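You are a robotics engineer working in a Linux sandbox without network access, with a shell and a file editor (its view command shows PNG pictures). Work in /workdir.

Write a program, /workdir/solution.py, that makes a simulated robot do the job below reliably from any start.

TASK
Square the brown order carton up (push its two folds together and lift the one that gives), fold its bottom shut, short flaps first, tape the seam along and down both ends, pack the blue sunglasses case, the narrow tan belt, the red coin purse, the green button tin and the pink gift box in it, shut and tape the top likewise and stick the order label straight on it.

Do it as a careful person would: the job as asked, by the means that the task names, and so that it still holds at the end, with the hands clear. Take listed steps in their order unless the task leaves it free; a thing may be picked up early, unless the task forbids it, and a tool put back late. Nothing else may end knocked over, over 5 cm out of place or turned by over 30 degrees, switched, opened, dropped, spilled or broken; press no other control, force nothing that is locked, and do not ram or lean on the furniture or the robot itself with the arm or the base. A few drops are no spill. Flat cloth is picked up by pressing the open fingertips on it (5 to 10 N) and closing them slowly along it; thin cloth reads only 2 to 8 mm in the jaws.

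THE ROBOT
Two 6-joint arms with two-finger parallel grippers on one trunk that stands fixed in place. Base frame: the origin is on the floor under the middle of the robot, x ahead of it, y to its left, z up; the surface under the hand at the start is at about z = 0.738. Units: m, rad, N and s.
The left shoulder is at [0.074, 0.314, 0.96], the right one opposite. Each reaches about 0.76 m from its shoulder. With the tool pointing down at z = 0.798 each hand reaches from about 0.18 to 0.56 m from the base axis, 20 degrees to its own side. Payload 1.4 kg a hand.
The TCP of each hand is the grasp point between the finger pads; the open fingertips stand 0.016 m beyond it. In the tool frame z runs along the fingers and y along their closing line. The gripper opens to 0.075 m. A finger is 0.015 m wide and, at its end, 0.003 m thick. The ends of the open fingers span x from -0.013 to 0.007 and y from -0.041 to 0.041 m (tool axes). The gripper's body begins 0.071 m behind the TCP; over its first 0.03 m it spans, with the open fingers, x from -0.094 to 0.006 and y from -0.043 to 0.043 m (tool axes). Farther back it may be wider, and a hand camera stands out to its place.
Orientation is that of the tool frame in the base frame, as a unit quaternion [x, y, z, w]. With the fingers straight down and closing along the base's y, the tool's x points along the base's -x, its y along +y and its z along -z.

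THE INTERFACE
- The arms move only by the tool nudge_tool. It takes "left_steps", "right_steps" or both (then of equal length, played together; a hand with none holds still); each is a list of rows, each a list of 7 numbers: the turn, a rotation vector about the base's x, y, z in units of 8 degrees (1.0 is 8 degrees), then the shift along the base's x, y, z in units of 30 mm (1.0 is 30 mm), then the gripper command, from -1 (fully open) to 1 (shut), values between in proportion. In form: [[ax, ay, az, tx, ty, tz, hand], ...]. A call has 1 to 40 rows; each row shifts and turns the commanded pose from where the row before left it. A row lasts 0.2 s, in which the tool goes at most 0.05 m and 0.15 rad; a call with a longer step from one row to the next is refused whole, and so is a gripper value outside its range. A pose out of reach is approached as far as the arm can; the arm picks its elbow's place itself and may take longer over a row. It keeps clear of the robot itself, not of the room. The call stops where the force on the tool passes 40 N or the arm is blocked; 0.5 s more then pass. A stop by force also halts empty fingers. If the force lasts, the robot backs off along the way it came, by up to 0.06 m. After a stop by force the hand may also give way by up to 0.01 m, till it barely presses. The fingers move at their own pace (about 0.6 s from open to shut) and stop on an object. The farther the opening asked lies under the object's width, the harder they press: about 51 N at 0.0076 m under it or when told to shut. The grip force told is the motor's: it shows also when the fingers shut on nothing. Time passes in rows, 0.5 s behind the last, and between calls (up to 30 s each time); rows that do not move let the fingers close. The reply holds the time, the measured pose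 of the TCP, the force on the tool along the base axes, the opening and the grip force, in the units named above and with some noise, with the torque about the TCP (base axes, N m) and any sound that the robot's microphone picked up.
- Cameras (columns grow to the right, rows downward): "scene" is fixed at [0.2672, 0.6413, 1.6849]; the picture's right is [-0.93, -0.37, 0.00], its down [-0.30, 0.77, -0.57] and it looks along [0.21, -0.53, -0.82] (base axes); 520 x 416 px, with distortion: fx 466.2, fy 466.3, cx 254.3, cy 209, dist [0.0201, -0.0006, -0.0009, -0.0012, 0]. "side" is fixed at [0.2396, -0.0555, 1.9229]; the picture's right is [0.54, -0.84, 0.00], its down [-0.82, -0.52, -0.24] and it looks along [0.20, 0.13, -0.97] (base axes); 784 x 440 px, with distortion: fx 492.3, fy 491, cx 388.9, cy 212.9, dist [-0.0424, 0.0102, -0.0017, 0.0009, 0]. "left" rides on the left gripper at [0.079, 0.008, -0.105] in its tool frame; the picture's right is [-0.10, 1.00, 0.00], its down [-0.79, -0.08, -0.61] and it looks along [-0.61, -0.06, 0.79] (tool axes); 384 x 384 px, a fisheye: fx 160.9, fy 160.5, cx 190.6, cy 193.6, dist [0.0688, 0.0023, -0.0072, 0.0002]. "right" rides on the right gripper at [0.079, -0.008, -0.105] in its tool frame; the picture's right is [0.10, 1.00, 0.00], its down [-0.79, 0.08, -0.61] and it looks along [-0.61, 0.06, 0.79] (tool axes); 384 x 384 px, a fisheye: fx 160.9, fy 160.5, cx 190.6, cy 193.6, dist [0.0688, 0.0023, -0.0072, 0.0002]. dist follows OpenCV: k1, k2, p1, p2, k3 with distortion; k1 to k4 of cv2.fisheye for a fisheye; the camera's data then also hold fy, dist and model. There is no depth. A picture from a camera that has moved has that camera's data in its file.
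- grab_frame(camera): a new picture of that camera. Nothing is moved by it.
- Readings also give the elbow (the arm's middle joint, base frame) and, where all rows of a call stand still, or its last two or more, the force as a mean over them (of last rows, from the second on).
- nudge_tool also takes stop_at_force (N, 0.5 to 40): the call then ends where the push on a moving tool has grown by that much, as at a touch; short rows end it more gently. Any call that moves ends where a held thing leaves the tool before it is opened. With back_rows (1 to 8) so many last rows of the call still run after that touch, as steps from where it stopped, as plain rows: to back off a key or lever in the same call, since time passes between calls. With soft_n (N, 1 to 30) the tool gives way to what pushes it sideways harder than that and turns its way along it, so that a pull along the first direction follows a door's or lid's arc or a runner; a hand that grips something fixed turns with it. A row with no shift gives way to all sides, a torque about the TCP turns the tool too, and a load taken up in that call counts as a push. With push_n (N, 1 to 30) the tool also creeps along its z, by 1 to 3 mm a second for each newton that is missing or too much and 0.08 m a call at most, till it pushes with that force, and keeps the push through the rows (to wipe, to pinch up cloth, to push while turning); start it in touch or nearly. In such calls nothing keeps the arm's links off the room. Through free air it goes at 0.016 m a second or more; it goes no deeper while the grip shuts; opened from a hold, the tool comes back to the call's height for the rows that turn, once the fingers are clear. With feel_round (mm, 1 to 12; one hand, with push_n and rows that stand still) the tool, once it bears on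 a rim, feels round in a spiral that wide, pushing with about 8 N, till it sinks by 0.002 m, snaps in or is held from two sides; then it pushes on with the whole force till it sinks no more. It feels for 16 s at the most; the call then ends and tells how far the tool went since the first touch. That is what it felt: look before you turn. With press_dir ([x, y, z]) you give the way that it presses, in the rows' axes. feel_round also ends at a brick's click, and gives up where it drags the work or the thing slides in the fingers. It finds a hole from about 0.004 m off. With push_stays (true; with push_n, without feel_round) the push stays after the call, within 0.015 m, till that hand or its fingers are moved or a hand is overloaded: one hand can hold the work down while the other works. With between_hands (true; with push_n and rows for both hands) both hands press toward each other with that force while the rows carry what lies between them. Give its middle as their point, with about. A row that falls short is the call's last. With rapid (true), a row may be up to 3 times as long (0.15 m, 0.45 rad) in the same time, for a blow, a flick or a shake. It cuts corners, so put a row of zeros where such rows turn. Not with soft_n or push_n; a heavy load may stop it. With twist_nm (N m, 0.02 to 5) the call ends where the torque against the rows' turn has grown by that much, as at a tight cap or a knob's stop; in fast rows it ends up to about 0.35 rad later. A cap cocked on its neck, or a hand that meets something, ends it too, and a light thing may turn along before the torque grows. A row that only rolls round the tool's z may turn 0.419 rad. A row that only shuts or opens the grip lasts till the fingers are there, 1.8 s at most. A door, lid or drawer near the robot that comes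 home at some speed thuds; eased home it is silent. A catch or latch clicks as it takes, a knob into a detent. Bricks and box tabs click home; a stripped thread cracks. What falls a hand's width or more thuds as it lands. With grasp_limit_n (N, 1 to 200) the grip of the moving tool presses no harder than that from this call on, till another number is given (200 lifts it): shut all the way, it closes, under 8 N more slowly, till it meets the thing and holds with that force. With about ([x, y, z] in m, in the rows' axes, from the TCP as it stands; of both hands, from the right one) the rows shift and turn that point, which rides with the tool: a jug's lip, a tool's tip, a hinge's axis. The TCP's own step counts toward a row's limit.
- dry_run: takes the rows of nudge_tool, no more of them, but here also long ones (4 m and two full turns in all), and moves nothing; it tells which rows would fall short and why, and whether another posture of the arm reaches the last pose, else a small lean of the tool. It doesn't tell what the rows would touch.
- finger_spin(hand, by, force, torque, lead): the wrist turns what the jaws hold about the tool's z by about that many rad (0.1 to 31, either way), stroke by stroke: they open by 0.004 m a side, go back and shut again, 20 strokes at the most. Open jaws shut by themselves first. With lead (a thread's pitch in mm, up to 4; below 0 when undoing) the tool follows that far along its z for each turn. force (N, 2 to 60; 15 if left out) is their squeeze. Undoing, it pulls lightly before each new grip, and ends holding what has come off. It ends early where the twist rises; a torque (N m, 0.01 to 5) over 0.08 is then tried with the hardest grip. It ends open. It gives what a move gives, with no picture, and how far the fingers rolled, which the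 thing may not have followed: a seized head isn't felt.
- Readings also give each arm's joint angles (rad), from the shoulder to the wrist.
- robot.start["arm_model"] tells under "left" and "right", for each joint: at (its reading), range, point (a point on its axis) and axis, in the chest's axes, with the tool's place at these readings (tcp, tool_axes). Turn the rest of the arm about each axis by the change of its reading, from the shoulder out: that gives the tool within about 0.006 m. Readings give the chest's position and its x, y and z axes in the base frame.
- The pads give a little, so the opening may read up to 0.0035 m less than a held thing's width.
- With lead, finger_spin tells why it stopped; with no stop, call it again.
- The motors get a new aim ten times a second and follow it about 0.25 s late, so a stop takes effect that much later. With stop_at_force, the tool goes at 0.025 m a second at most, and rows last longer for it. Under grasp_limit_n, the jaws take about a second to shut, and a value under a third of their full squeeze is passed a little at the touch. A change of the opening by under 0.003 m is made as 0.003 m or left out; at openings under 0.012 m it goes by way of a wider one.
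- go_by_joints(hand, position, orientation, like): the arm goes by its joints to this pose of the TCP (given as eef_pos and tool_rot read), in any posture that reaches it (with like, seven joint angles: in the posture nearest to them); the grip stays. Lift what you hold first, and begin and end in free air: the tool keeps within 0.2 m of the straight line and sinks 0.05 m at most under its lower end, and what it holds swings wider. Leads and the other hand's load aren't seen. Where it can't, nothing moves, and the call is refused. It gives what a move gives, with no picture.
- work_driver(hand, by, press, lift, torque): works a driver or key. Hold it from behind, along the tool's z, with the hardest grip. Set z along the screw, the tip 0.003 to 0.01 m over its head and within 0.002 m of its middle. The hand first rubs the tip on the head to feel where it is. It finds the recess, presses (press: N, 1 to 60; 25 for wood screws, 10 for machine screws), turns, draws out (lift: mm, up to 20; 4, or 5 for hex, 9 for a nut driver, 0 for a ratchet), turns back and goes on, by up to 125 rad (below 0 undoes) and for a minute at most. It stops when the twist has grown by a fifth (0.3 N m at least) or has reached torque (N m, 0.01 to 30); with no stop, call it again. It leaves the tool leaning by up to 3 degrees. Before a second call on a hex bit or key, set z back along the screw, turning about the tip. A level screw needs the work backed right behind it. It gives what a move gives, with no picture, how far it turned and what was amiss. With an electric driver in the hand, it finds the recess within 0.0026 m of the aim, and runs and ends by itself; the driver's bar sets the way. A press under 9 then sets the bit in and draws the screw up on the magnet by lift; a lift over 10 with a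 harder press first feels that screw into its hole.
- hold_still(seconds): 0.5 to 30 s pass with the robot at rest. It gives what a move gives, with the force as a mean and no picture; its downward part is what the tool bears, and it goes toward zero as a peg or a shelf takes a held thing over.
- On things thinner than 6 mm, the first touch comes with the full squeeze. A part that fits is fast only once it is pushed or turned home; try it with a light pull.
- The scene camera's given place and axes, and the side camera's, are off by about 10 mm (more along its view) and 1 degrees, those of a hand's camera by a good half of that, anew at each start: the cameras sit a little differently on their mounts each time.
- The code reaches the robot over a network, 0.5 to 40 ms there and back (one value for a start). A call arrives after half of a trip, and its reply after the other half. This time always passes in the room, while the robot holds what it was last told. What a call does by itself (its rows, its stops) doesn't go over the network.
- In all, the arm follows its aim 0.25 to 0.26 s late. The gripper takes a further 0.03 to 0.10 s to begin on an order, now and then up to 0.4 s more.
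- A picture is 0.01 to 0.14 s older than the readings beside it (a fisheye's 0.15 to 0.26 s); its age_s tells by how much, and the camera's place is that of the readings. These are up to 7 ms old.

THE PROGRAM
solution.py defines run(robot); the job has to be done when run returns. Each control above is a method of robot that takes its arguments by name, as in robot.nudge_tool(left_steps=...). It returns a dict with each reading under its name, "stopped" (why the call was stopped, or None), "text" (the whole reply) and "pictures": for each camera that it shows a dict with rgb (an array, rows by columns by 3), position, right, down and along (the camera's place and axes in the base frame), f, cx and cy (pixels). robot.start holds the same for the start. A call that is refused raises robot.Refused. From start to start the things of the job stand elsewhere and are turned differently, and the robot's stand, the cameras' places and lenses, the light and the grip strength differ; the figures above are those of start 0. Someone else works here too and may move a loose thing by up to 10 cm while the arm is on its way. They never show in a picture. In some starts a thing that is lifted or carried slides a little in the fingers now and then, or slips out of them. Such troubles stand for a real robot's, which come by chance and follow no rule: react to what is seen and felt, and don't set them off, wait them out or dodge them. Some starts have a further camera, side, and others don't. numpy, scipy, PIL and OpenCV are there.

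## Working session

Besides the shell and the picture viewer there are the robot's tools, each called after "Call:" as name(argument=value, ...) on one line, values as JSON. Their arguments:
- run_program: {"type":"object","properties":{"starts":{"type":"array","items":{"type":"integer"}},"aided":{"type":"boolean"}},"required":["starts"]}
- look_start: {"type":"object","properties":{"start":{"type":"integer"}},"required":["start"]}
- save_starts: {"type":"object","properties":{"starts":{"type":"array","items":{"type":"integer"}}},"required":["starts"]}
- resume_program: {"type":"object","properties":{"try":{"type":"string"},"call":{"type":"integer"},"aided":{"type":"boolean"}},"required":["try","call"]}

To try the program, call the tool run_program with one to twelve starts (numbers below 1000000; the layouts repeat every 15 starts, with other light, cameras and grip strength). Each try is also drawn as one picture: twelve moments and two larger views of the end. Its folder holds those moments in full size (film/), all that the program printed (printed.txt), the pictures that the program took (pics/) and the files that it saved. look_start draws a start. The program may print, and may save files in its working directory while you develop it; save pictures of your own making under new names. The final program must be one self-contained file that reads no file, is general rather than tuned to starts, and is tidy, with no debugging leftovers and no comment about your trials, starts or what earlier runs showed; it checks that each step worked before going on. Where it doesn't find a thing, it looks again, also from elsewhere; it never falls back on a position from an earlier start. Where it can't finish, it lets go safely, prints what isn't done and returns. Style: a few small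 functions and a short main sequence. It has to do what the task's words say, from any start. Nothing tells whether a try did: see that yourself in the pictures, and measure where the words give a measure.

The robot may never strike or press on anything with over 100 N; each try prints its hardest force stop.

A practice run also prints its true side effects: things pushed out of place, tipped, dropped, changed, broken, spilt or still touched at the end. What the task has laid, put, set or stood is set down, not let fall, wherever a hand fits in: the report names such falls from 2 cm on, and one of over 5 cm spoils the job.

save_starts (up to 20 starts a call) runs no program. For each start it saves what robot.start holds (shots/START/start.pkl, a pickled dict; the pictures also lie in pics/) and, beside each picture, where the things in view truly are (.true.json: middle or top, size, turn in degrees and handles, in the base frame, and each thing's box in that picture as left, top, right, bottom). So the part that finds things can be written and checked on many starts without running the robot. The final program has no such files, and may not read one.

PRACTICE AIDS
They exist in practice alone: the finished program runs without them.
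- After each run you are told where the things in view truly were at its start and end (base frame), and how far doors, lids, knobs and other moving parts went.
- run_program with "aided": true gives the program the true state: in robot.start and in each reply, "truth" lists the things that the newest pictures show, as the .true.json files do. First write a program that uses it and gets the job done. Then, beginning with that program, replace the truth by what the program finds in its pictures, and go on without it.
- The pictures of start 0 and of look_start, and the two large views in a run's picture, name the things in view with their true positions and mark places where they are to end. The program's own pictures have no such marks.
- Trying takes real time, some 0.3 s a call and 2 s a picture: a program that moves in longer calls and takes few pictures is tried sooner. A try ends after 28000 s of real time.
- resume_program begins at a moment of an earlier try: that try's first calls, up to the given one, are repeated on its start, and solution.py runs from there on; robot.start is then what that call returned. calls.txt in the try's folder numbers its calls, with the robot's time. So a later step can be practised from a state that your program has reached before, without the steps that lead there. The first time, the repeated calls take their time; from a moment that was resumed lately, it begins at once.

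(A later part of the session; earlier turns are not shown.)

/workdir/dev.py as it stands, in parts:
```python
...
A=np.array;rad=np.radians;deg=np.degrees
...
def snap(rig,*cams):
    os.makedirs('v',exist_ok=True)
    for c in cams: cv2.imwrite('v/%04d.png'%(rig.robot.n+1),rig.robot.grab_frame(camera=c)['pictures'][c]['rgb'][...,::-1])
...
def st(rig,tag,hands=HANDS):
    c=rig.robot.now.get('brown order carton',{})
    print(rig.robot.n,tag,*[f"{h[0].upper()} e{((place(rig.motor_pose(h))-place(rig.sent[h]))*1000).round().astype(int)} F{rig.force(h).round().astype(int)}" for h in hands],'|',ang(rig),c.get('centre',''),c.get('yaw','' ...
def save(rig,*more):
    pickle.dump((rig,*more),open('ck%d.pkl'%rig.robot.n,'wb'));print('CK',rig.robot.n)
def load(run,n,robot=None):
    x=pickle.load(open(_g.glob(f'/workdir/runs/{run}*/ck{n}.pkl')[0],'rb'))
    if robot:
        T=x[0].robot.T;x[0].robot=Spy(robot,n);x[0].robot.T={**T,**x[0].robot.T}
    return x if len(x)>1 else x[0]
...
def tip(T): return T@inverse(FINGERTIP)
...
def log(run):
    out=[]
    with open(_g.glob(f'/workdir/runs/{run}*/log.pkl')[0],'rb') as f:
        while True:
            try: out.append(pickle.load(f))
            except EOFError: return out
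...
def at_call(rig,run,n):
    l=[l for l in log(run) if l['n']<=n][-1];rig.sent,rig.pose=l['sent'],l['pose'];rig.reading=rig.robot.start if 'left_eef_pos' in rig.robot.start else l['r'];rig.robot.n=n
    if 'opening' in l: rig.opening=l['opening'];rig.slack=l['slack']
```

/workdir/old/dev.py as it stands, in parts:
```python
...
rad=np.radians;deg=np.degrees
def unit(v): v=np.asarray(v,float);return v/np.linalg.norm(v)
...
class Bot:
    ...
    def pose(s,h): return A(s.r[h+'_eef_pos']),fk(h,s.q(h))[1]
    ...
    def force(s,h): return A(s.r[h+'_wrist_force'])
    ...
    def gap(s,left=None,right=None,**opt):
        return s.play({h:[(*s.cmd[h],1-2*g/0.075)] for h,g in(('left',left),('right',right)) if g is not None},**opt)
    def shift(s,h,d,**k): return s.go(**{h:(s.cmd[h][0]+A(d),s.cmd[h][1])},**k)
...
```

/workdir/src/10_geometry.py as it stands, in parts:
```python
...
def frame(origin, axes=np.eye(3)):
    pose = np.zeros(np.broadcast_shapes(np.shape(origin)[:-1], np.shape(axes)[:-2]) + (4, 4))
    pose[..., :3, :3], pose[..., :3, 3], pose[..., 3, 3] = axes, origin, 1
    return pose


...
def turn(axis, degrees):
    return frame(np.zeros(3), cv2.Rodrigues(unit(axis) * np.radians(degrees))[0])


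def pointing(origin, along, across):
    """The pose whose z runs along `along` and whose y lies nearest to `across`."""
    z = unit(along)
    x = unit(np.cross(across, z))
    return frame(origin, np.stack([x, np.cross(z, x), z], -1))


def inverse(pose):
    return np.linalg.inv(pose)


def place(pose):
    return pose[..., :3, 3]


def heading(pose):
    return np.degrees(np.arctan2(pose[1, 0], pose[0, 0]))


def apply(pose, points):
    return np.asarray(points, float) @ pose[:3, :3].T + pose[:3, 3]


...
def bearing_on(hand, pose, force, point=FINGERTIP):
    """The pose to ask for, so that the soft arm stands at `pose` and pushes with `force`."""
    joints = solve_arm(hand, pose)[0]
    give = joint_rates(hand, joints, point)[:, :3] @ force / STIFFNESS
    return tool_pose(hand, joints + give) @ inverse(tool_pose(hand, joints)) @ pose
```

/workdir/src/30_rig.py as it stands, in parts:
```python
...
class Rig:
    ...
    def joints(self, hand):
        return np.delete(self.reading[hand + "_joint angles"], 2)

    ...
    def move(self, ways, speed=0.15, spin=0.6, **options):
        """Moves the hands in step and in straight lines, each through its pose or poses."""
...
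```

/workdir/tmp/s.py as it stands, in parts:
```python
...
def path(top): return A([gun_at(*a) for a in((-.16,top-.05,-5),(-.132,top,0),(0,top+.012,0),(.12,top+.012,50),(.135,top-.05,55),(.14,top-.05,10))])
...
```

```bash
cd /workdir; cat src/20_camera.py; cat dev.py; cat solution.py; cat mont.py
```

```text
# ---------------------------------------------------------------- the hand cameras

TIP_CORNERS = np.array([[0.007, -0.0387, 0.014], [0.007, 0.0387, 0.014]])
JOINT_PLAY = np.radians([0.3, 0.3, 0.3, 0.35, 0.4, 0.5])
HAND_OUTLINE = np.array([[0.014, 0.008, 0.02], [0.005, 0.04, -0.05], [-0.03, 0.05, -0.075],
                         [-0.015, 0.01, -0.1], [-0.015, 0.0, -0.2]])


class View:
    """A picture of a hand's fisheye camera, with the best known pose of that camera."""

    def __init__(self, hand, picture, joints, gap):
        self.hand, self.joints, self.gap, self.rgb = hand, joints, gap, picture["rgb"]
        self.focal = np.array([picture["f"], picture["fy"]])
        self.centre = np.array([picture["cx"], picture["cy"]])
        self.angles = np.linspace(0, 1.6, 400)
        self.radii = self.angles * np.polyval([*picture["dist"][::-1], 1], self.angles ** 2)
        self.pose = pointing(picture["position"], picture["along"], picture["down"])
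        self.mount = inverse(tool_pose(hand, joints)) @ self.pose

    @property
    def tool(self):
        return self.pose @ inverse(self.mount)

    def pixels(self, points):
        local = apply(inverse(self.pose), points)
        angle = np.arctan2(norm(local[..., :2]), local[..., 2])
        radius = np.interp(angle, self.angles, self.radii)
        return unit(local[..., :2]) * radius[..., None] * self.focal + self.centre

    def bearings(self, pixels):
        """The unit rays through pixels, in the camera's axes."""
        flat = (pixels - self.centre) / self.focal
        angle = np.interp(norm(flat), self.radii, self.angles)[..., None]
        return np.concatenate([unit(flat) * np.sin(angle), np.cos(angle)], -1)

    def clear_mask(self):
        """The pixels that show the room, not the hand or the rim of the lens."""
        mask = np.zeros(self.rgb.shape[:2], np.uint8)
        half = len(mask) // 2
        cv2.circle(mask, (half, half), half - 7, 1, -1)
        edge = HAND_OUTLINE + np.outer([self.gap, self.gap, WIDE, WIDE, WIDE], Y) / 2
        outline = self.pixels(apply(self.tool, np.vstack([edge, edge[::-1] * [1, -1, 1]])))
        return cv2.fillPoly(mask, [outline.round().astype(np.int32)], 0)

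    def find_features(self):
        grey = cv2.cvtColor(self.rgb, cv2.COLOR_RGB2GRAY)
        finder = cv2.SIFT_create(1200, contrastThreshold=0.015)
        spots, looks = finder.detectAndCompute(grey, self.clear_mask())
        if len(spots) < 2:
            self.rays, self.looks = np.tile(Z, (2, 1)), np.zeros((2, 128), np.float32)
            return
        self.rays = self.bearings(np.array([spot.pt for spot in spots]) - 0.25)
        self.looks = np.sqrt(looks / looks.sum(1, keepdims=True))


def match_features(views, pairs):
    """For every feature that a pair of views shares: both view numbers and both rays."""
    found = []
    for i, j in pairs:
        if norm(place(views[i].pose) - place(views[j].pose)) < 0.04:
            continue
        alike = views[i].looks @ views[j].looks.T
        best = alike.argmax(1)
        second, first = np.partition(alike, -2, axis=1)[:, -2:].T
        good = (1 - first < 0.6 * (1 - second)) & (alike.argmax(0)[best] == np.arange(len(best)))
        found.append((np.full(good.sum(), i), np.full(good.sum(), j),
                      views[i].rays[good], views[j].rays[best[good]]))
    return [np.concatenate(column) for column in zip(*found)]


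def ray_misses(poses, matches):
    """By what angle each matched pair of rays fails to meet, and its slopes over both poses."""
    i, j, ray_i, ray_j = matches
    a, b = dot(poses[i, :3, :3], ray_i[:, None]), dot(poses[j, :3, :3], ray_j[:, None])
    base = place(poses)[j] - place(poses)[i]
    off_a, off_b = (base - ray * dot(ray, base)[:, None] for ray in (a, b))
    scale = np.hypot(norm(off_a), norm(off_b))[:, None]
    miss = dot(base, np.cross(a, b) / scale)
    moved = np.cross(a, b) - miss[:, None] * (off_a + off_b) / scale
    slopes = np.hstack([-moved, np.cross(a, np.cross(b, base)),
                        moved, np.cross(b, np.cross(base, a))]) / scale
    columns = np.hstack([6 * k[:, None] + np.arange(6) for k in (i, j)])
    return miss, sparse.csr_matrix((slopes.ravel(), columns.ravel(), 12 * np.arange(len(i) + 1)),
                                   shape=(len(i), 6 * len(poses)))


def adjust(poses_of, spread, matches, coarsest):
    """The likeliest values (of the given spread) whose camera poses make matched rays meet."""
    values, nudges = np.zeros(len(spread)), 1e-5 * np.eye(len(spread))
    for tolerance in [*np.geomspace(coarsest, 0.002, 10), *[0.002] * 6]:
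        poses = poses_of(values)
        miss, slopes = ray_misses(poses, matches)
        weight = 1 / (1 + (miss / tolerance) ** 2) / (2 * tolerance)
        slopes = sparse.diags(weight) @ slopes
        chain = np.array([difference(poses, poses_of(values + d)).ravel() for d in nudges]) / 1e-5
        values -= np.linalg.solve(chain @ (slopes.T @ slopes) @ chain.T + np.diag(spread ** -2),
                                  chain @ (slopes.T @ (miss * weight)) + values / spread ** 2)
    return values, int((abs(miss) < 0.004).sum())


def find_mount(views):
    """Where the camera sits on the hand, from the open fingertips that all its pictures share."""
    view, zoom = views[0], 4
    grey = np.percentile([cv2.cvtColor(v.rgb, cv2.COLOR_RGB2GRAY) for v in views], 60, axis=0)
    grey = cv2.resize(grey, None, fx=zoom, fy=zoom, interpolation=cv2.INTER_CUBIC)
    tips = []
    for u, v in (view.pixels(apply(view.tool, TIP_CORNERS)) * zoom).astype(int) - 110:
        patch = grey[v:v + 260, u:u + 220]
        dark = patch < (np.percentile(patch, 2) + np.percentile(patch, 60)) / 2
        blobs, _ = ndimage.label(dark)
        rows, columns = np.nonzero(blobs == blobs[-1, patch[-1].argmin()])
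        tips.append([u + columns[rows < rows.min() + 6].mean(), v + rows.min() - 0.5])
    rays = view.bearings((np.array(tips) + 0.5) / zoom - 0.5) @ view.mount[:3, :3].T
    rays /= np.hypot(rays[:, 0], rays[:, 2])[:, None]
    seen = rays * np.ptp(TIP_CORNERS[:, 1]) / np.ptp(rays[:, 1])
    return frame((TIP_CORNERS - seen).mean(0), view.mount[:3, :3])


def calibrate(views):
    """Puts the views in their true poses; returns each arm's joint offsets and camera mount."""
    own = {hand: [v for v in views if v.hand == hand] for hand in HANDS}
    views = own[LEFT] + own[RIGHT]
    seat = {hand: find_mount(own[hand]) for hand in HANDS}
    pivot = frame(TIP_CORNERS.mean(0))

    def unpack(values):
        for hand, rows in zip(HANDS, values.reshape(2, -1, 6)):
            mount = pivot @ twist(rows[1]) @ inverse(pivot) @ seat[hand]
            joints = np.array([v.joints for v in own[hand]]) + rows[0] + rows[2:]
            yield rows[0], mount, tool_pose(hand, joints) @ mount

    spread = np.tile(np.r_[[0.03] * 6, [0.0005] * 3, [0.008] * 3,
                           np.tile(JOINT_PLAY, len(own[LEFT]))], 2)
    matches = match_features(views, itertools.combinations(range(len(views)), 2))
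    values, support = adjust(lambda v: np.vstack([poses for _, _, poses in unpack(v)]),
                             spread, matches, 0.06)
    if support < 500:
        raise Trouble("the cameras see too little to find their true places")
    offsets, mounts = {}, {}
    for hand, (offsets[hand], mounts[hand], poses) in zip(HANDS, unpack(values)):
        for view, view.pose in zip(own[hand], poses):
            view.mount = mounts[hand]
    return offsets, mounts


def locate(view, offsets, references):
    """Puts a view in its true pose, by the features that it shares with known views."""
    known = np.array([v.pose for v in references])

    def poses_of(play):
        joints = view.joints + offsets + play
        return np.vstack([known, [tool_pose(view.hand, joints) @ view.mount]])

    view.pose = poses_of(0)[-1]
    count = len(references)
    matches = match_features([*references, view], [(count, j) for j in range(count)])
    play, view.support = adjust(poses_of, 2 * JOINT_PLAY, matches, 0.02)
    play *= view.support > 40
    view.pose = poses_of(play)[-1]
    return play


"""dev helpers: loads src/*.py into this namespace, wraps the robot to log truth and to checkpoint."""
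import glob as _g, pickle, os, time, sys, copy
for _f in sorted(_g.glob('/workdir/src/[0-9]*.py')): exec(compile(open(_f).read(),_f,'exec'))
np.set_printoptions(precision=3,suppress=True,linewidth=200)
A=np.array;rad=np.radians;deg=np.degrees
class Spy:
    """stands in for robot: counts calls, keeps truth, prints unusual reply lines"""
    def __init__(s,robot,n=0):
        s.r=robot;s.start=robot.start;s.Refused=robot.Refused;s.n=n;s.T={};s.now={};s.took(robot.start,False)
    def took(s,r,show=True):
        if 'truth' in r:
            s.now={t['name'].replace('brown order carton ',''):t for t in r['truth']};s.T.update(s.now)
        extra=[l for l in r['text'].split('\n') if not l.startswith(('time','left_','right_','chest','stops so','taken')) and 'joints allow' not in l]
        if extra and show:print('  #',s.n,extra)
    def __getattr__(s,k):
        if k.startswith('__') or k=='r': raise AttributeError(k)
        def f(**kw):
            s.n+=1;r=getattr(s.r,k)(**kw);s.took(r);return r
        return f
    def __getstate__(s): return dict(n=s.n,T=s.T)
VIEWS=[]
_look=Rig.look
def _look2(s,hand):
    v=_look(s,hand);v.truth=dict(s.robot.now);v.n=s.robot.n;v.sent=s.sent[hand];v.meant=s.pose[hand]
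    os.makedirs('v',exist_ok=True);pickle.dump(v,open('v/%04d.pkl'%v.n,'wb'));cv2.imwrite('v/%04d.png'%v.n,v.rgb[...,::-1]);return v
Rig.look=_look2
def snap(rig,*cams):
    os.makedirs('v',exist_ok=True)
    for c in cams: cv2.imwrite('v/%04d.png'%(rig.robot.n+1),rig.robot.grab_frame(camera=c)['pictures'][c]['rgb'][...,::-1])
def ang(rig): return ' '.join(''.join(w[0] for w in k.split())+'=%d'%t['now'] for k,t in sorted(rig.robot.now.items()) if 'now' in t and abs(t['now'])>0.9 and k!='back wall')
def st(rig,tag,hands=HANDS):
    c=rig.robot.now.get('brown order carton',{})
    print(rig.robot.n,tag,*[f"{h[0].upper()} e{((place(rig.motor_pose(h))-place(rig.sent[h]))*1000).round().astype(int)} F{rig.force(h).round().astype(int)}" for h in hands],'|',ang(rig),c.get('centre',''),c.get('yaw',''),c.get('tilt',''),flush=True)
def save(rig,*more):
    pickle.dump((rig,*more),open('ck%d.pkl'%rig.robot.n,'wb'));print('CK',rig.robot.n)
def load(run,n,robot=None):
    x=pickle.load(open(_g.glob(f'/workdir/runs/{run}*/ck{n}.pkl')[0],'rb'))
    if robot:
        T=x[0].robot.T;x[0].robot=Spy(robot,n);x[0].robot.T={**T,**x[0].robot.T}
    return x if len(x)>1 else x[0]
def view(run,n): return pickle.load(open(_g.glob(f'/workdir/runs/{run}*/v/{n:04d}.pkl')[0],'rb'))
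def tip(T): return T@inverse(FINGERTIP)
def dmm(a,b): d=difference(a,b);return '%s %s'%((d[:3]*1000).round(1),deg(d[3:]).round(2))
_play=Rig.play
def _play2(s,paths,**o):
    for h,P in paths.items():
        q,m=solve_arm(h,A(P))
        if m.min()<0.02: print('!! reach',h,m.argmin(),len(P),m.min().round(2),q[m.argmin()])
    r=_play(s,paths,**o)
    with open('log.pkl','ab') as f: pickle.dump(dict(n=s.robot.n,opening=dict(s.opening),slack=dict(s.slack),sent=dict(s.sent),pose=dict(s.pose),felt={h:s.felt_pose(h) for h in HANDS},truth=s.robot.now,r={k:v for k,v in s.reading.items() if k not in('pictures','truth','text')}),f)
    return r
def log(run):
    out=[]
    with open(_g.glob(f'/workdir/runs/{run}*/log.pkl')[0],'rb') as f:
        while True:
            try: out.append(pickle.load(f))
            except EOFError: return out
Rig.play=_play2
def ortho(v,F,xr,yr,res=0.0005,grid=0.02):
    """picture of the plane z=0 of frame F; x to the right, y up"""
    x,y=np.meshgrid(np.arange(*xr,res),np.arange(yr[1],yr[0],-res))
    p=v.pixels(apply(F,np.stack([x,y,0*x],-1))).astype(np.float32)
    im=cv2.remap(v.rgb,p[...,0],p[...,1],cv2.INTER_CUBIC)
    if grid:
        for gx in np.arange(-1,1,grid):
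            for gy in np.arange(-1,1,grid):
                cv2.circle(im,(int(round((gx-xr[0])/res)),int(round((yr[1]-gy)/res))),1 if min(abs(gx),abs(gy))>1e-6 else 2,(0,0,255),-1)
    return im
def show(ims,cols=2):
    rows=[np.hstack(ims[i:i+cols]) for i in range(0,len(ims),cols)];W=max(r.shape[1] for r in rows)
    cv2.imwrite('/workdir/tmp/a.png',np.vstack([np.pad(r,((0,0),(0,W-r.shape[1]),(0,0))) for r in rows])[...,::-1])
ROLLER=shift(0.1415,-0.05,0)
def hold(beta,gx=-0.045,gz=0): return shift(gx,-0.017,gz)@turn(Y,-beta)@pointing([0,0,0],-Z,Y)
def gun(p,psi,lam): return frame(p)@turn(Z,psi)@turn(Y,lam)@frame([0,0,0],A([[0,0,-1.],[-1,0,0],[0,1,0]]).T)@inverse(ROLLER)
def ft(rig,tag,h=RIGHT):
    d=difference(rig.sent[h],rig.motor_pose(h))
    print(rig.robot.n,tag,'e',(d[:3]*1000).round().astype(int),deg(d[3:]).round().astype(int),'F',rig.force(h).round().astype(int),'T',A(rig.reading[h+'_wrist_torque']).round(1),'gap %.1f'%(1000*rig.gap(h)),flush=True)
def at_call(rig,run,n):
    l=[l for l in log(run) if l['n']<=n][-1];rig.sent,rig.pose=l['sent'],l['pose'];rig.reading=rig.robot.start if 'left_eef_pos' in rig.robot.start else l['r'];rig.robot.n=n
    if 'opening' in l: rig.opening=l['opening'];rig.slack=l['slack']
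import sys; sys.path.insert(0,'/workdir')
from dev import *
def run(robot):
    rig,C=load('022',70,robot);at_call(rig,'023',77)
    def sq(K,d,f,up=.027,phase=25,tilt=22):
        return {h:bearing_on(h,tip(K@shift(0,(.124+d)*s,up)@turn(Y,phase)@turn(Z,tilt*s)@pointing([0,0,0],-s*Y,-Z*s)),-s*f*K[:3,1]) for h,s in SIDE.items()}
    for a in (5,10,15,18,21,24,27,30,35,45,60,75,90):
        K=shift(.43,0.02,.739+.015+.089*np.cos(rad(a))+.136*np.sin(rad(a)))@turn(Y,a)
        rig.move(sq(K,.003,5),.05,.2);st(rig,a)
        if a in(15,24,35):snap(rig,'scene')
        if rig.force(LEFT)[1]<2:return
    K=shift(z=-.012)@K;rig.move(sq(K,.003,5),.04);st(rig,'down')
    rig.move(sq(K,.03,0),.04);st(rig,'off');snap(rig,'scene');print(rig.robot.now['left wall'],rig.robot.T['back wall']);save(rig,K)
#!/usr/bin/env python3
"""mont.py [-c cols] [-h height] file[:x0,y0,x1,y1] ... -> tmp/a.png"""
import sys,cv2,numpy as np,os
a=sys.argv[1:];cols=2;H=600
while a[0] in('-c','-h'):
    if a[0]=='-c':cols=int(a[1])
    else:H=int(a[1])
    a=a[2:]
ims=[]
for f in a:
    box=None
    if ':' in f: f,box=f.split(':');box=list(map(int,box.split(',')))
    im=cv2.imread(f)
    if box: im=im[box[1]:box[3],box[0]:box[2]]
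    s=H/im.shape[0]
    im=cv2.resize(im,(int(im.shape[1]*s),H),interpolation=cv2.INTER_CUBIC if s>1 else cv2.INTER_AREA)
    cv2.putText(im,os.path.basename(f)[:-4],(3,14),0,0.5,(0,255,255),1)
    ims.append(im)
rows=[np.hstack(ims[i:i+cols]) for i in range(0,len(ims),cols)]
W=max(r.shape[1] for r in rows)
cv2.imwrite('/workdir/tmp/a.png',np.vstack([np.pad(r,((0,0),(0,W-r.shape[1]),(0,0))) for r in rows]))
```

View /workdir/start0/pics/000_scene.png

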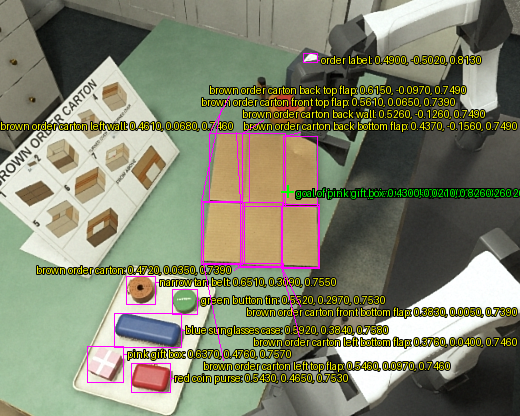

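```bash
cd /workdir; ls runs runs/024* runs/024*/film runs/024*/v; cat runs/024*/printed.txt; tail -20 runs/024*/calls.txt | cut -c1-300; cat start0/pics/000_scene.json | head -50
```

```text
runs:
002_start12
003_start12
004_start4
005_start13
005_start4
005_start8
008_start4
009_start4
010_start4
011_start4
012_start4
013_start4
014_start4
015_start4
016_start4
017_start4
018_start4
019_start4
020_start4
021_start4
022_start4
023_start4
024_start4

runs/024_start4:
calls.txt
film
film.png
log.pkl
pics
printed.txt
solution.py
v

runs/024_start4/film:
00_121s.png
01_121s.png
02_129s.png
03_129s.png
04_129s.png
05_135s.png
06_135s.png
07_138s.png
08_138s.png
09_138s.png
10_140s.png
11_140s.png

runs/024_start4/v:
0081.png
0085.png
78 5 L e[ 5  3 -4] F[ 1  9 -2] R e[ 6  0 -3] F[-1 -9 -1] | ltf=1 lw=88 rw=88 [0.421, 0.024, 0.763] -89.0 7
79 10 L e[ 4  2 -5] F[ 1  9 -3] R e[ 6  0 -6] F[  0 -10  -1] | ltf=1 lw=89 rw=89 [0.412, 0.025, 0.774] -89.0 12
80 15 L e[ 4  2 -4] F[ 0  8 -2] R e[ 6  0 -6] F[ 1 -8 -3] | ltf=1 lw=89 rw=89 [0.403, 0.025, 0.787] -89.0 18
82 18 L e[ 2  3 -4] F[ 0 10 -2] R e[ 6  0 -6] F[  0 -10  -1] | ltf=1 lw=89 rw=89 [0.397, 0.024, 0.794] -89.0 22
83 21 L e[ 3  3 -5] F[-1  7 -1] R e[ 7  0 -6] F[  0 -10  -2] | ltf=1 lw=89 rw=89 [0.393, 0.024, 0.8] -89.0 25
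84 24 L e[ 2  3 -6] F[-1 11 -1] R e[ 6  0 -6] F[  0 -10  -1] | ltf=1 lw=89 rw=89 [0.388, 0.024, 0.807] -89.0 29
86 27 L e[ 3  3 -5] F[-1  9 -1] R e[ 6  0 -6] F[ 0 -8 -1] | ltf=1 lw=89 rw=89 [0.383, 0.025, 0.815] -89.0 32
87 30 L e[ 1  0 -3] F[ 0  2 -1] R e[ 4  2 -6] F[-1 -2 -1] | ltf=1 lw=68 rw=68 [0.381, 0.068, 0.753] -94.0 6
68 115.9 s nudge_tool
69 121.4 s hold_still
70 121.5 s grab_frame
71 122.6 s nudge_tool
72 126.6 s nudge_tool
73 127.5 s nudge_tool
74 128.7 s nudge_tool
75 128.7 s grab_frame
76 129.6 s nudge_tool
77 131.0 s nudge_tool
78 132.3 s nudge_tool
79 133.5 s nudge_tool
80 134.7 s nudge_tool
81 134.7 s grab_frame
82 135.7 s nudge_tool
83 136.6 s nudge_tool
84 137.6 s nudge_tool
85 137.6 s grab_frame
86 138.6 s nudge_tool
87 139.5 s nudge_tool
{"position": [0.2672, 0.6413, 1.6849], "right": [-0.9295, -0.3688, 0.0], "down": [-0.3041, 0.7665, -0.5657], "along": [0.2086, -0.5259, -0.8246], "f": 466.2, "cx": 254.3, "cy": 209.0, "fy": 466.3, "dist": [0.0201, -0.0006, -0.0009, -0.0012, 0], "model": "radial", "age_s": 0.117}
```

```bash
cd /workdir; python3 -c "
import cv2
for f in ['runs/024_start4/film/08_138s.png','runs/024_start4/v/0085.png']: print(cv2.imread(f).shape)"; python3 mont.py -c 2 -h 620 runs/024_start4/film/08_138s.png runs/024_start4/film/11_140s.png runs/024_start4/v/0085.png runs/024_start4/film/00_121s.png
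```

```text
(400, 640, 3)
(416, 520, 3)
```

View /workdir/tmp/a.png

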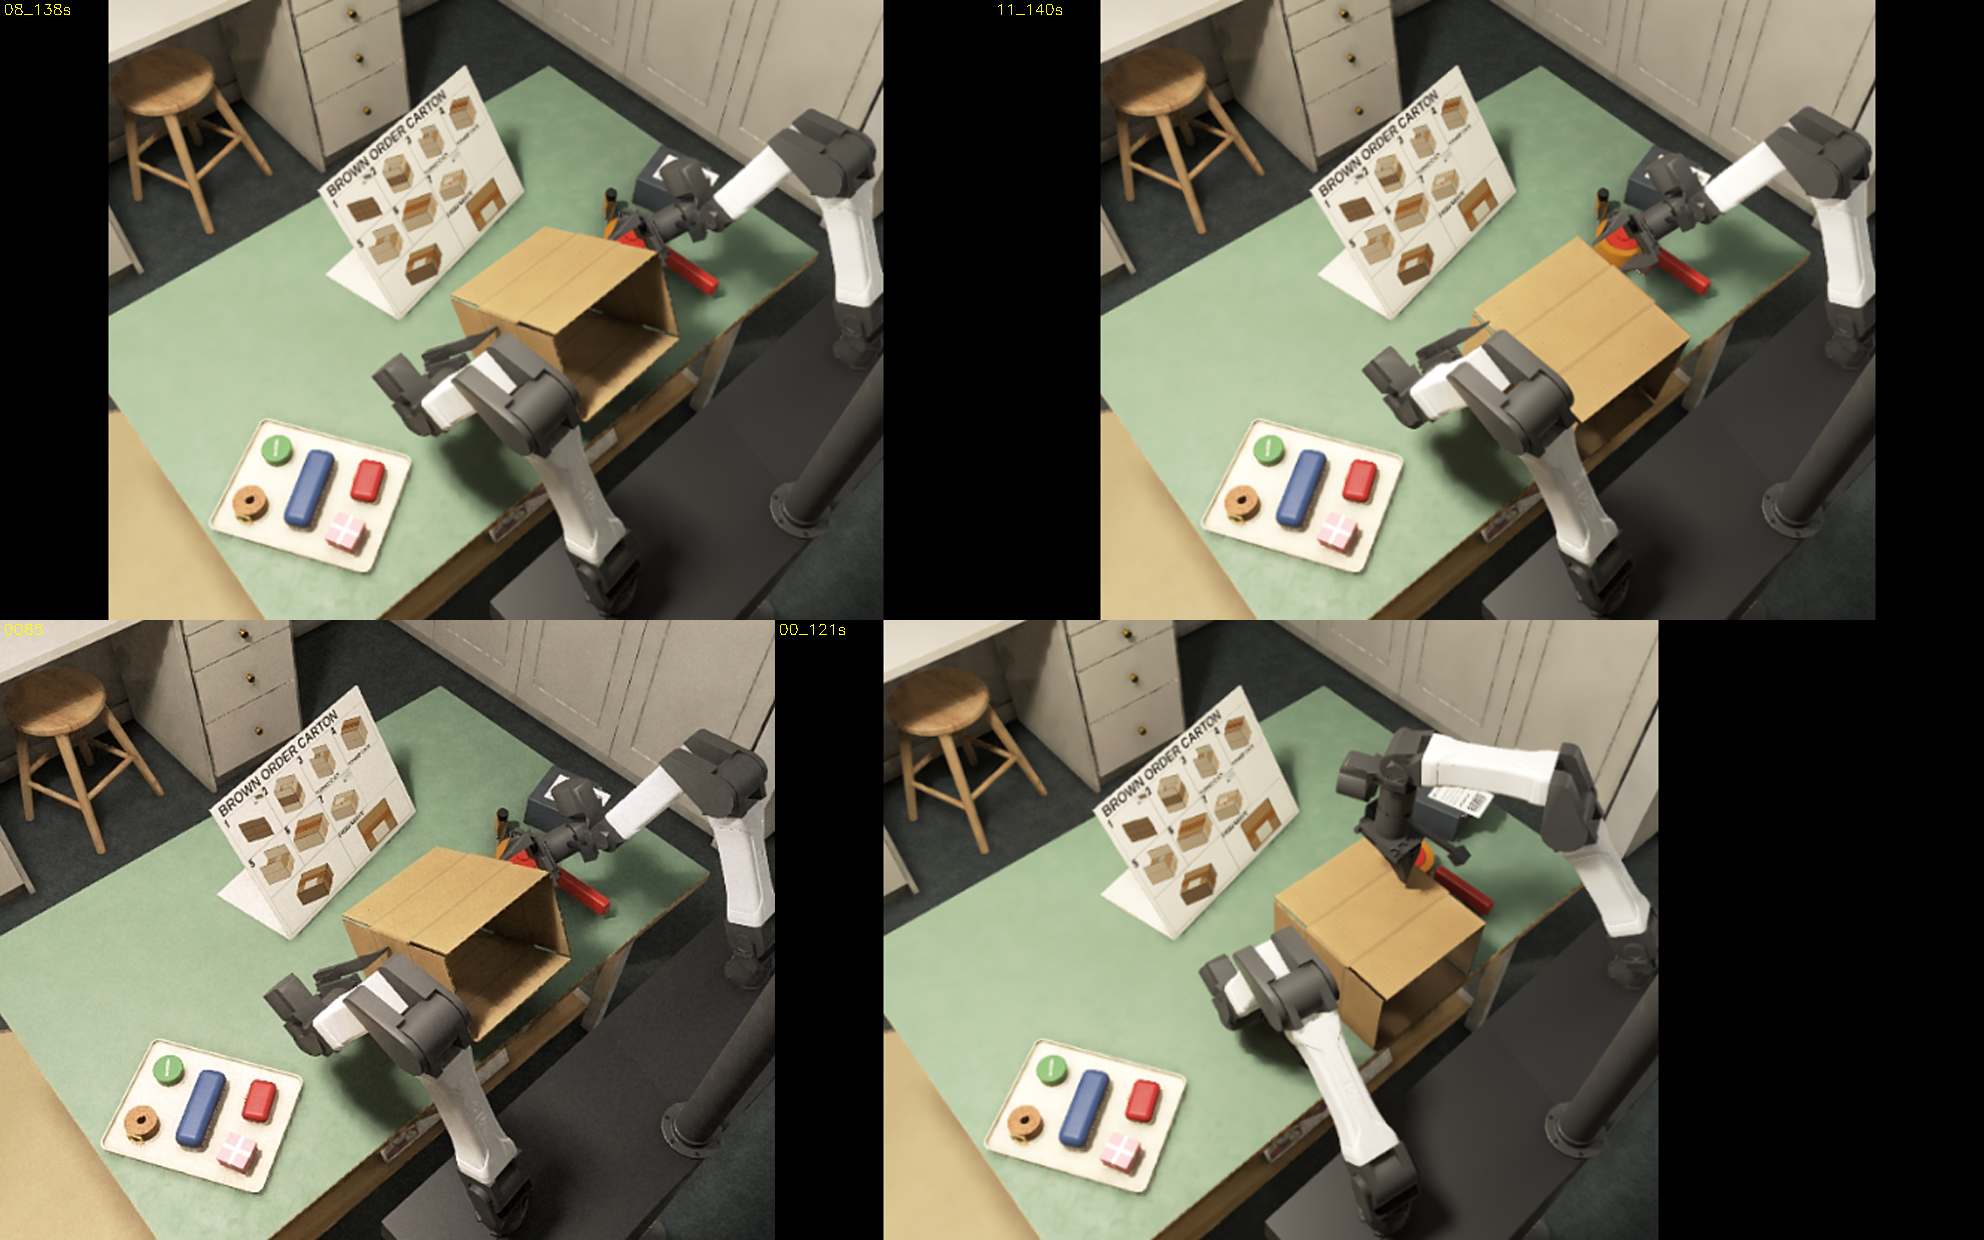

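```bash
cd /workdir; cat > solution.py <<'E'
import sys; sys.path.insert(0,'/workdir')
from dev import *
def run(robot):
    rig,C=load('022',70,robot);at_call(rig,'024',86)
    def sq(K,d,f,up=.027,phase=25,tilt=22):
        return {h:bearing_on(h,tip(K@shift(0,(.124+d)*s,up)@turn(Y,phase)@turn(Z,tilt*s)@pointing([0,0,0],-s*Y,-Z*s)),-s*f*K[:3,1]) for h,s in SIDE.items()}
    rig.reading=rig.robot.hold_still(seconds=8);st(rig,'still')
    for a in np.arange(27.5,34,.5):
        K=shift(.43,0.02,.739+.015+.089*np.cos(rad(a))+.136*np.sin(rad(a)))@turn(Y,a)
        rig.move(sq(K,.003,5),.05,.2);st(rig,a);print(rig.gap(LEFT),rig.gap(RIGHT),rig.joints(LEFT),rig.joints(RIGHT))
        if rig.force(LEFT)[1]<3:break
    for k,v in rig.robot.now.items(): print(v)
E
```

```text
(no output)
```

Call:
resume_program(try="024_start4", call=86, aided=true)

```text
start 4: the program ran to its end; ended at 148 s after 2 calls; force stops 0; side effects: ord carton right is still touched; ord carton left is still touched; picture: runs/025_start4/film.png
truly, at the start (base frame, m): brown order carton middle [0.511, 0.155, 0.741], turned -95.0 degrees; blue sunglasses case middle [0.521, 0.509, 0.76], turned -55.0 degrees; brown order carton inside top [0.467, 0.159, 0.828], turned -95.0 degrees; narrow tan belt middle [0.565, 0.595, 0.757], turned -58.0 degrees; red coin purse middle [0.47, 0.43, 0.755], turned -53.0 degrees; green button tin middle [0.617, 0.51, 0.755], turned -38.0 degrees; pink gift box middle [0.419, 0.51, 0.758], turned -64.0 degrees; order label middle [0.549, -0.458, 0.814], turned -74.0 degrees; brown order carton back bottom flap middle [0.403, -0.006, 0.751], turned to 0.0 degrees (shut 90.0, open 0.0); brown order carton right bottom flap middle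 [0.404, -0.041, 0.744], turned to -0.0 degrees (shut 90.0, open 0.0); brown order carton front bottom flap middle [0.418, 0.163, 0.741], turned to 0.0 degrees (shut 90.0, open 0.0); brown order carton back wall middle [0.497, -0.014, 0.751], turned to 178.0 degrees (shut 90.0, open 0.0); brown order carton left bottom flap middle [0.425, 0.198, 0.748], turned to 0.0 degrees (shut 90.0, open 0.0); brown order carton left wall middle [0.514, 0.19, 0.748], turned to 2.0 degrees (shut 90.0, open 0.0); brown order carton back top flap middle [0.59, -0.022, 0.751], turned to 0.0 degrees (shut 90.0, open 0.0); cream picking tray middle [0.519, 0.508, 0.745], turned -58.0 degrees
truly, at the end (base frame, m): blue sunglasses case middle [0.521, 0.509, 0.76], turned -55.0 degrees; brown order carton inside top [0.379, 0.048, 0.857], turned -86.0 degrees; narrow tan belt middle [0.565, 0.595, 0.757], turned -58.0 degrees; red coin purse middle [0.47, 0.43, 0.755], turned -53.0 degrees; green button tin middle [0.617, 0.51, 0.755], turned -38.0 degrees; pink gift box middle [0.419, 0.51, 0.758], turned -64.0 degrees; order label middle [0.549, -0.458, 0.814], turned -74.0 degrees; brown order carton right wall middle [0.435, -0.092, 0.889], turned to 72.5 degrees (shut 90.0, open 0.0); brown order carton left wall middle [0.417, 0.146, 0.838], turned to 72.5 degrees (shut 90.0, open 0.0); brown order carton right top flap middle [0.524, -0.083, 0.897], turned to 0.0 degrees (shut 90.0, open 0.0); brown order carton left top flap middle [0.506, 0.154, 0.846], turned to 1.3 degrees (shut 90.0, open 0.0); brown order carton right bottom flap middle [0.346, -0.1, 0.88], turned to 0.0 degrees (shut 90.0, open 0.0); brown order carton back wall middle [0.418, 0.019, 0.949], turned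 to 107.5 degrees (shut 90.0, open 0.0); brown order carton left bottom flap middle [0.328, 0.137, 0.829], turned to -0.0 degrees (shut 90.0, open 0.0); brown order carton back top flap middle [0.511, 0.028, 0.958], turned to 0.0 degrees (shut 90.0, open 0.0); brown order carton back bottom flap middle [0.325, 0.01, 0.94], turned to 0.1 degrees (shut 90.0, open 0.0)
truly, parts that move: brown order carton back bottom flap turns from 90 (shut) to 0 (open) degrees: 0 at the start, 0 to 0.1 on the way, 0.1 at the end; brown order carton right bottom flap turns from 90 (shut) to 0 (open) degrees: -0 at the start, -0 to -0 on the way, 0 at the end; brown order carton front bottom flap turns from 90 (shut) to 0 (open) degrees: 0 at the start, 0 to 0 on the way, 0 at the end; brown order carton back wall turns from 90 (shut) to 0 (open) degrees: 178 at the start, 91 to 178 on the way, 107.5 at the end; brown order carton left bottom flap turns from 90 (shut) to 0 (open) degrees: 0 at the start, 0 to 0 on the way, -0 at the end; brown order carton left wall turns from 90 (shut) to 0 (open) degrees: 2 at the start, 2 to 89.1 on the way, 72.5 at the end; brown order carton back top flap turns from 90 (shut) to 0 (open) degrees: 0 at the start, 0 to 0 on the way, 0 at the end; brown order carton right wall turns from 90 (shut) to 0 (open) degrees: 88.2 at the start, 72.5 to 89.1 on the way, 72.5 at the end
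: [0.228, 0.158], 'yaw': -86.0}
{'name': 'narrow tan belt', 'centre': [0.565, 0.595, 0.757], 'size': [0.056, 0.056, 0.028], 'yaw': -58.0, 'tilt': 0, 'foot_top_z': [0.743, 0.771]}
{'name': 'red coin purse', 'centre': [0.47, 0.43, 0.755], 'size': [0.072, 0.046, 0.024], 'yaw': -53.0, 'tilt': 0, 'foot_top_z': [0.743, 0.767]}
{'name': 'green button tin', 'centre': [0.617, 0.51, 0.755], 'size': [0.051, 0.051, 0.023], 'yaw': -38.0, 'tilt': 0, 'foot_top_z': [0.743, 0.766]}
{'name': 'pink gift box', 'centre': [0.419, 0.51, 0.758], 'size': [0.048, 0.048, 0.03], 'yaw': -64.0, 'tilt': 0, 'foot_top_z': [0.743, 0.774]}
{'name': 'order label', 'centre': [0.549, -0.458, 0.814], 'size': [0.076, 0.114, 0.0], 'yaw': -74.0, 'tilt': 0, 'foot_top_z': [0.814, 0.815]}
{'name': 'brown order carton right wall', 'centre': [0.435, -0.092, 0.889], 'moves': 'turns', 'axis': [-0.99, -0.1, -0.09], 'pivot': [0.442, -0.082, 0.805], 'now': 72.5, 'shut_open': [90.0, 0.0]}
{'name': 'brown order carton left wall', 'centre': [0.416, 0.146, 0.838], 'moves': 'turns', 'axis': [-0.99, -0.1, -0.09], 'pivot': [0.41, 0.136, 0.922], 'now': 72.5, 'shut_open': [90.0, 0.0]}
{'name': 'brown order carton right top flap', 'centre': [0.524, -0.083, 0.897], 'handles': [[0.559, -0.079, 0.9]], 'moves': 'turns', 'axis': [-0.08, -0.1, 0.99], 'pivot': [0.481, -0.087, 0.893], 'now': 0.0, 'shut_open': [90.0, 0.0]}
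{'name': 'brown order carton left top flap', 'centre': [0.506, 0.154, 0.846], 'handles': [[0.54, 0.156, 0.849]], 'moves': 'turns', 'axis': [0.08, 0.1, -0.99], 'pivot': [0.463, 0.15, 0.842], 'now': 1.3, 'shut_open': [90.0, 0.0]}
{'name': 'brown order carton right bottom flap', 'centre': [0.346, -0.101, 0.881], 'handles': [[0.314, -0.101, 0.85]], 'moves': 'turns', 'axis': [0.08, 0.1, -0.99], 'pivot': [0.389, -0.096, 0.884], 'now': 0.0, 'shut_open': [90.0, 0.0]}
{'name': 'brown order carton back wall', 'centre': [0.419, 0.019, 0.949], 'moves': 'turns', 'axis': [-0.99, -0.1, -0.09], 'pivot': [0.428, -0.098, 0.973], 'now': 107.5, 'shut_open': [90.0, 0.0]}
{'name': 'brown order carton left bottom flap', 'centre': [0.327, 0.137, 0.83], 'handles': [[0.291, 0.131, 0.854]], 'moves': 'turns', 'axis': [-0.08, -0.1, 0.99], 'pivot': [0.37, 0.141, 0.834], 'now': -0.0, 'shut_open': [90.0, 0.0]}
{'name': 'brown order carton back top flap', 'centre': [0.512, 0.028, 0.958], 'handles': [[0.546, 0.032, 0.961]], 'moves': 'turns', 'axis': [-0.08, 0.97, -0.21], 'pivot': [0.469, 0.024, 0.954], 'now': 0.0, 'shut_open': [90.0, 0.0]}
```

```bash
cd /workdir; head -4 runs/025*/printed.txt; python3 mont.py -c 2 -h 620 runs/025_start4/film/00*.png:200,80,500,330 runs/025_start4/film/11*.png:200,80,500,330 2>/dev/null || (ls runs/025_start4/film); python3 -c "
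from dev import *
for l in log('024')[-3:]+log('025'):
    T=l['truth']
    print(l['n'])
    for h in HANDS:
        w=T[h+' wall'];ax=unit(w['axis']);up=unit(A(w['pivot'])-w['centre'])*SIDE[h];F=frame(w['centre'],np.stack([-ax,np.cross(up,-ax),up],-1))
        g=l['r'][h+'_finger_gap']/2
        print(h,g*2,(apply(inverse(F)@l['felt'][h],[[.007,g,.016],[.007,-g,.016],[-.013,g,.016],[-.013,-g,.016]])*1000).round().tolist(),l['r'][h+'_wrist_force'],l['r'][h+'_wrist_torque'])
"
```

```text
87 still L e[ 3  3 -5] F[-1  9  0] R e[ 5  0 -7] F[ 1 -8 -2] | ltf=1 lw=89 rw=89 [0.382, 0.025, 0.815] -89.0 32
88 27.5 L e[ 1  0 -5] F[ 1  1 -2] R e[ 4  3 -6] F[ 0  0 -1] | ltf=1 lw=72 rw=72 [0.433, 0.035, 0.777] -86.0 13
0.0598 0.06 [-0.087  0.524  2.086  0.031  0.316  1.356] [ 0.028  0.522  2.178 -0.333  0.4    1.735]
{'name': 'brown order carton', 'centre': [0.433, 0.035, 0.777], 'size': [0.24, 0.101, 0.004], 'yaw': -86.0, 'tilt': 13, 'foot_top_z': [0.745, 0.809]}
00_130s.png
01_130s.png
02_137s.png
03_137s.png
04_137s.png
05_137s.png
06_147s.png
07_147s.png
08_147s.png
09_147s.png
10_148s.png
11_148s.png
84
left 0.0599 [[-17.0, -1.0, 5.0], [3.0, 1.0, 61.0], [0.0, 6.0, -2.0], [20.0, 8.0, 55.0]] [-0.9, 10.6, -1.2] [0.24, -0.08, -0.25]
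right 0.06 [[-1.0, 0.0, 63.0], [-20.0, 0.0, 7.0], [16.0, -8.0, 57.0], [-3.0, -8.0, 1.0]] [-0.1, -10.5, -1.0] [-0.27, -0.04, 0.24]
86
left 0.0599 [[-18.0, -1.0, 4.0], [2.0, 2.0, 61.0], [-0.0, 6.0, -2.0], [19.0, 9.0, 55.0]] [-0.7, 8.9, -1.3] [0.19, -0.06, -0.19]
right 0.06 [[-1.0, 1.0, 63.0], [-20.0, 0.0, 6.0], [17.0, -7.0, 57.0], [-3.0, -8.0, 0.0]] [0.1, -8.1, -1.4] [-0.21, 0.0, 0.21]
87
left 0.0598 [[27.0, 3.0, 89.0], [76.0, 16.0, 121.0], [37.0, 6.0, 73.0], [86.0, 19.0, 105.0]] [0.2, 1.9, -1.4] [0.06, -0.02, -0.01]
right 0.06 [[95.0, 13.0, 96.0], [46.0, 0.0, 63.0], [106.0, 2.0, 84.0], [58.0, -11.0, 51.0]] [-0.9, -2.4, -0.8] [-0.08, -0.01, -0.01]
88
left 0.0598 [[1.0, 2.0, 68.0], [51.0, 1.0, 101.0], [12.0, 7.0, 51.0], [62.0, 6.0, 84.0]] [1.0, 1.2, -2.4] [0.02, -0.05, 0.01]
right 0.06 [[32.0, -3.0, 50.0], [-19.0, -1.0, 17.0], [41.0, -13.0, 36.0], [-10.0, -11.0, 3.0]] [-0.5, -0.3, -1.3] [-0.03, -0.06, 0.0]
```

```bash
cd /workdir; cat >> dev.py <<'E'
def box(rig):
    """true carton frame: origin in the middle, x along the seam (toward the left wall), z from bottom to top"""
    T=rig.robot.now
    if 'left wall' not in T or 'right wall' not in T: snap(rig,'scene');T=rig.robot.now
    if 'left wall' in T and 'right wall' in T:
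        l,r=A(T['left wall']['centre']),A(T['right wall']['centre']);z=-unit(T['left wall']['axis']);x=unit(l-r);o=(l+r)/2
    else:
        w=T['left wall'];z=-unit(w['axis']);c=A(w['centre']);u=unit(A(w['pivot'])-c);x=-turn(-z,w['now'])[:3,:3].T@u;o=c-.122*x;print('guess',x)
    return pointing(o,z,np.cross(z,x))
E
cat > solution.py <<'E'
import sys; sys.path.insert(0,'/workdir')
from dev import *
def run(robot):
    rig,C=load('022',70,robot);at_call(rig,'024',87)
    def sq(K,d,f,up=.027,phase=25,tilt=22):
        return {h:bearing_on(h,tip(K@shift(0,(.124+d)*s,up)@turn(Y,phase)@turn(Z,tilt*s)@pointing([0,0,0],-s*Y,-Z*s)),-s*f*K[:3,1]) for h,s in SIDE.items()}
    rig.move({h:shift(0,.04*s)@rig.pose[h] for h,s in SIDE.items()},.05);snap(rig,'scene');st(rig,'free')
    B=box(rig);print(B);K=frame(place(B))@turn(Z,heading(B)-90)
    rig.move(sq(K,.04,0));rig.move(sq(K,.003,5),.03);st(rig,'grip')
    for a in (0,15,30,45,60,75,90):
        K=shift(.43,0.02,.739+.02+.089*np.cos(rad(a))+.136*np.sin(rad(a)))@turn(Y,a)
        rig.move(sq(K,.003,5),.05,.2);st(rig,a)
        if rig.force(LEFT)[1]<2:return
    K=shift(z=-.015)@K;rig.move(sq(K,.003,5),.04);st(rig,'down')
    rig.move(sq(K,.03,0),.04);snap(rig,'scene');st(rig,'off');print(box(rig));save(rig,K)
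E
```

```text
(no output)
```

Call:
resume_program(try="024_start4", call=87, aided=true)

```text
start 4: the program ran to its end; ended at 151 s after 7 calls; force stops 0; side effects: ord carton right is still touched; ord carton left is still touched; picture: runs/026_start4/film.png
truly, at the start (base frame, m): brown order carton middle [0.511, 0.155, 0.741], turned -95.0 degrees; blue sunglasses case middle [0.521, 0.509, 0.76], turned -55.0 degrees; brown order carton inside top [0.467, 0.159, 0.828], turned -95.0 degrees; narrow tan belt middle [0.565, 0.595, 0.757], turned -58.0 degrees; red coin purse middle [0.47, 0.43, 0.755], turned -53.0 degrees; green button tin middle [0.617, 0.51, 0.755], turned -38.0 degrees; pink gift box middle [0.419, 0.51, 0.758], turned -64.0 degrees; order label middle [0.549, -0.458, 0.814], turned -74.0 degrees; brown order carton back bottom flap middle [0.403, -0.006, 0.751], turned to 0.0 degrees (shut 90.0, open 0.0); brown order carton right bottom flap middle [0.404, -0.041, 0.744], turned to -0.0 degrees (shut 90.0, open 0.0); brown order carton front bottom flap middle [0.418, 0.163, 0.741], turned to 0.0 degrees (shut 90.0, open 0.0); brown order carton back wall middle [0.497, -0.014, 0.751], turned to 178.0 degrees (shut 90.0, open 0.0); brown order carton left bottom flap middle [0.425, 0.198, 0.748], turned to 0.0 degrees (shut 90.0, open 0.0); brown order carton left wall middle [0.514, 0.19, 0.748], turned to 2.0 degrees (shut 90.0, open 0.0); brown order carton back top flap middle [0.59, -0.022, 0.751], turned to 0.0 degrees (shut 90.0, open 0.0); cream picking tray middle [0.519, 0.508, 0.745], turned -58.0 degrees
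truly, at the end (base frame, m): brown order carton middle [0.382, 0.061, 0.753], turned -91.0 degrees; blue sunglasses case middle [0.521, 0.509, 0.76], turned -55.0 degrees; brown order carton inside top [0.338, 0.071, 0.84], turned -91.0 degrees; narrow tan belt middle [0.565, 0.595, 0.757], turned -58.0 degrees; red coin purse middle [0.47, 0.43, 0.755], turned -53.0 degrees; green button tin middle [0.617, 0.51, 0.755], turned -38.0 degrees; pink gift box middle [0.419, 0.51, 0.758], turned -64.0 degrees; order label middle [0.549, -0.458, 0.814], turned -74.0 degrees; brown order carton right top flap middle [0.469, -0.08, 0.85], turned to 0.7 degrees (shut 90.0, open 0.0); brown order carton right wall middle [0.379, -0.079, 0.85], turned to 70.8 degrees (shut 90.0, open 0.0); brown order carton left top flap middle [0.474, 0.16, 0.826], turned to 1.3 degrees (shut 90.0, open 0.0); brown order carton left wall middle [0.384, 0.163, 0.826], turned to 70.8 degrees (shut 90.0, open 0.0); brown order carton back top flap middle [0.475, 0.021, 0.922], turned to 0.2 degrees (shut 90.0, open 0.0); brown order carton back wall middle [0.381, 0.023, 0.922], turned to 109.2 degrees (shut 90.0, open 0.0); brown order carton right bottom flap middle [0.289, -0.077, 0.85], turned to -0.0 degrees (shut 90.0, open 0.0); brown order carton left bottom flap middle [0.294, 0.165, 0.826], turned to 0.0 degrees (shut 90.0, open 0.0)
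truly, parts that move: brown order carton back bottom flap turns from 90 (shut) to 0 (open) degrees: 0 at the start, 0 to 0.3 on the way, 0.3 at the end; brown order carton right bottom flap turns from 90 (shut) to 0 (open) degrees: -0 at the start, -0 to -0 on the way, -0 at the end; brown order carton front bottom flap turns from 90 (shut) to 0 (open) degrees: 0 at the start, 0 to 0 on the way, 0 at the end; brown order carton back wall turns from 90 (shut) to 0 (open) degrees: 178 at the start, 90.2 to 178 on the way, 109.2 at the end; brown order carton left bottom flap turns from 90 (shut) to 0 (open) degrees: 0 at the start, 0 to 0 on the way, 0 at the end; brown order carton left wall turns from 90 (shut) to 0 (open) degrees: 2 at the start, 2 to 89.8 on the way, 70.8 at the end; brown order carton back top flap turns from 90 (shut) to 0 (open) degrees: 0 at the start, 0 to 0.2 on the way, 0.2 at the end; brown order carton right wall turns from 90 (shut) to 0 (open) degrees: 89.1 at the start, 68.6 to 89.8 on the way, 70.8 at the end
89 free L e[ 0 -2 -1] F[-1 -1  1] R e[ 2  5 -2] F[-2  1 -1] | ltf=1 lw=75 rw=75 [0.38, 0.068, 0.741] -94.0 0
[[ 0.07  -0.     0.998  0.379]
 [ 0.998 -0.004 -0.07   0.047]
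 [ 0.004  1.    -0.     0.825]
 [ 0.     0.     0.     1.   ]]
!! reach right 6 7 -0.04 [ 0.144  0.828  2.605 -1.573  0.569  1.732]
91 grip L e[ 3  3 -1] F[0 8 2] R e[6 0 2] F[ -1 -10   3] | ltf=1 lw=89 rw=89 [0.383, 0.048, 0.741] -94.0 0
92 0 L e[ 3  2 -3] F[-1 10 -1] R e[ 8  0 -5] F[  0 -10  -1] | ltf=1 lw=88 rw=88 [0.436, 0.024, 0.76] -89.0 1
93 15 L e[ 4  3 -4] F[-1  8 -2] R e[ 7  0 -6] F[ -1 -10  -1] | ltf=1 lw=87 rw=87 [0.412, 0.025, 0.794] -90.0 16
94 30 L e[ 0  0 -3] F[-2  1  1] R e[ 4  3 -5] F[ 2 -2 -1] | ltf=1 lw=70 rw=70 [0.382, 0.061, 0.753] -91.0 6
```

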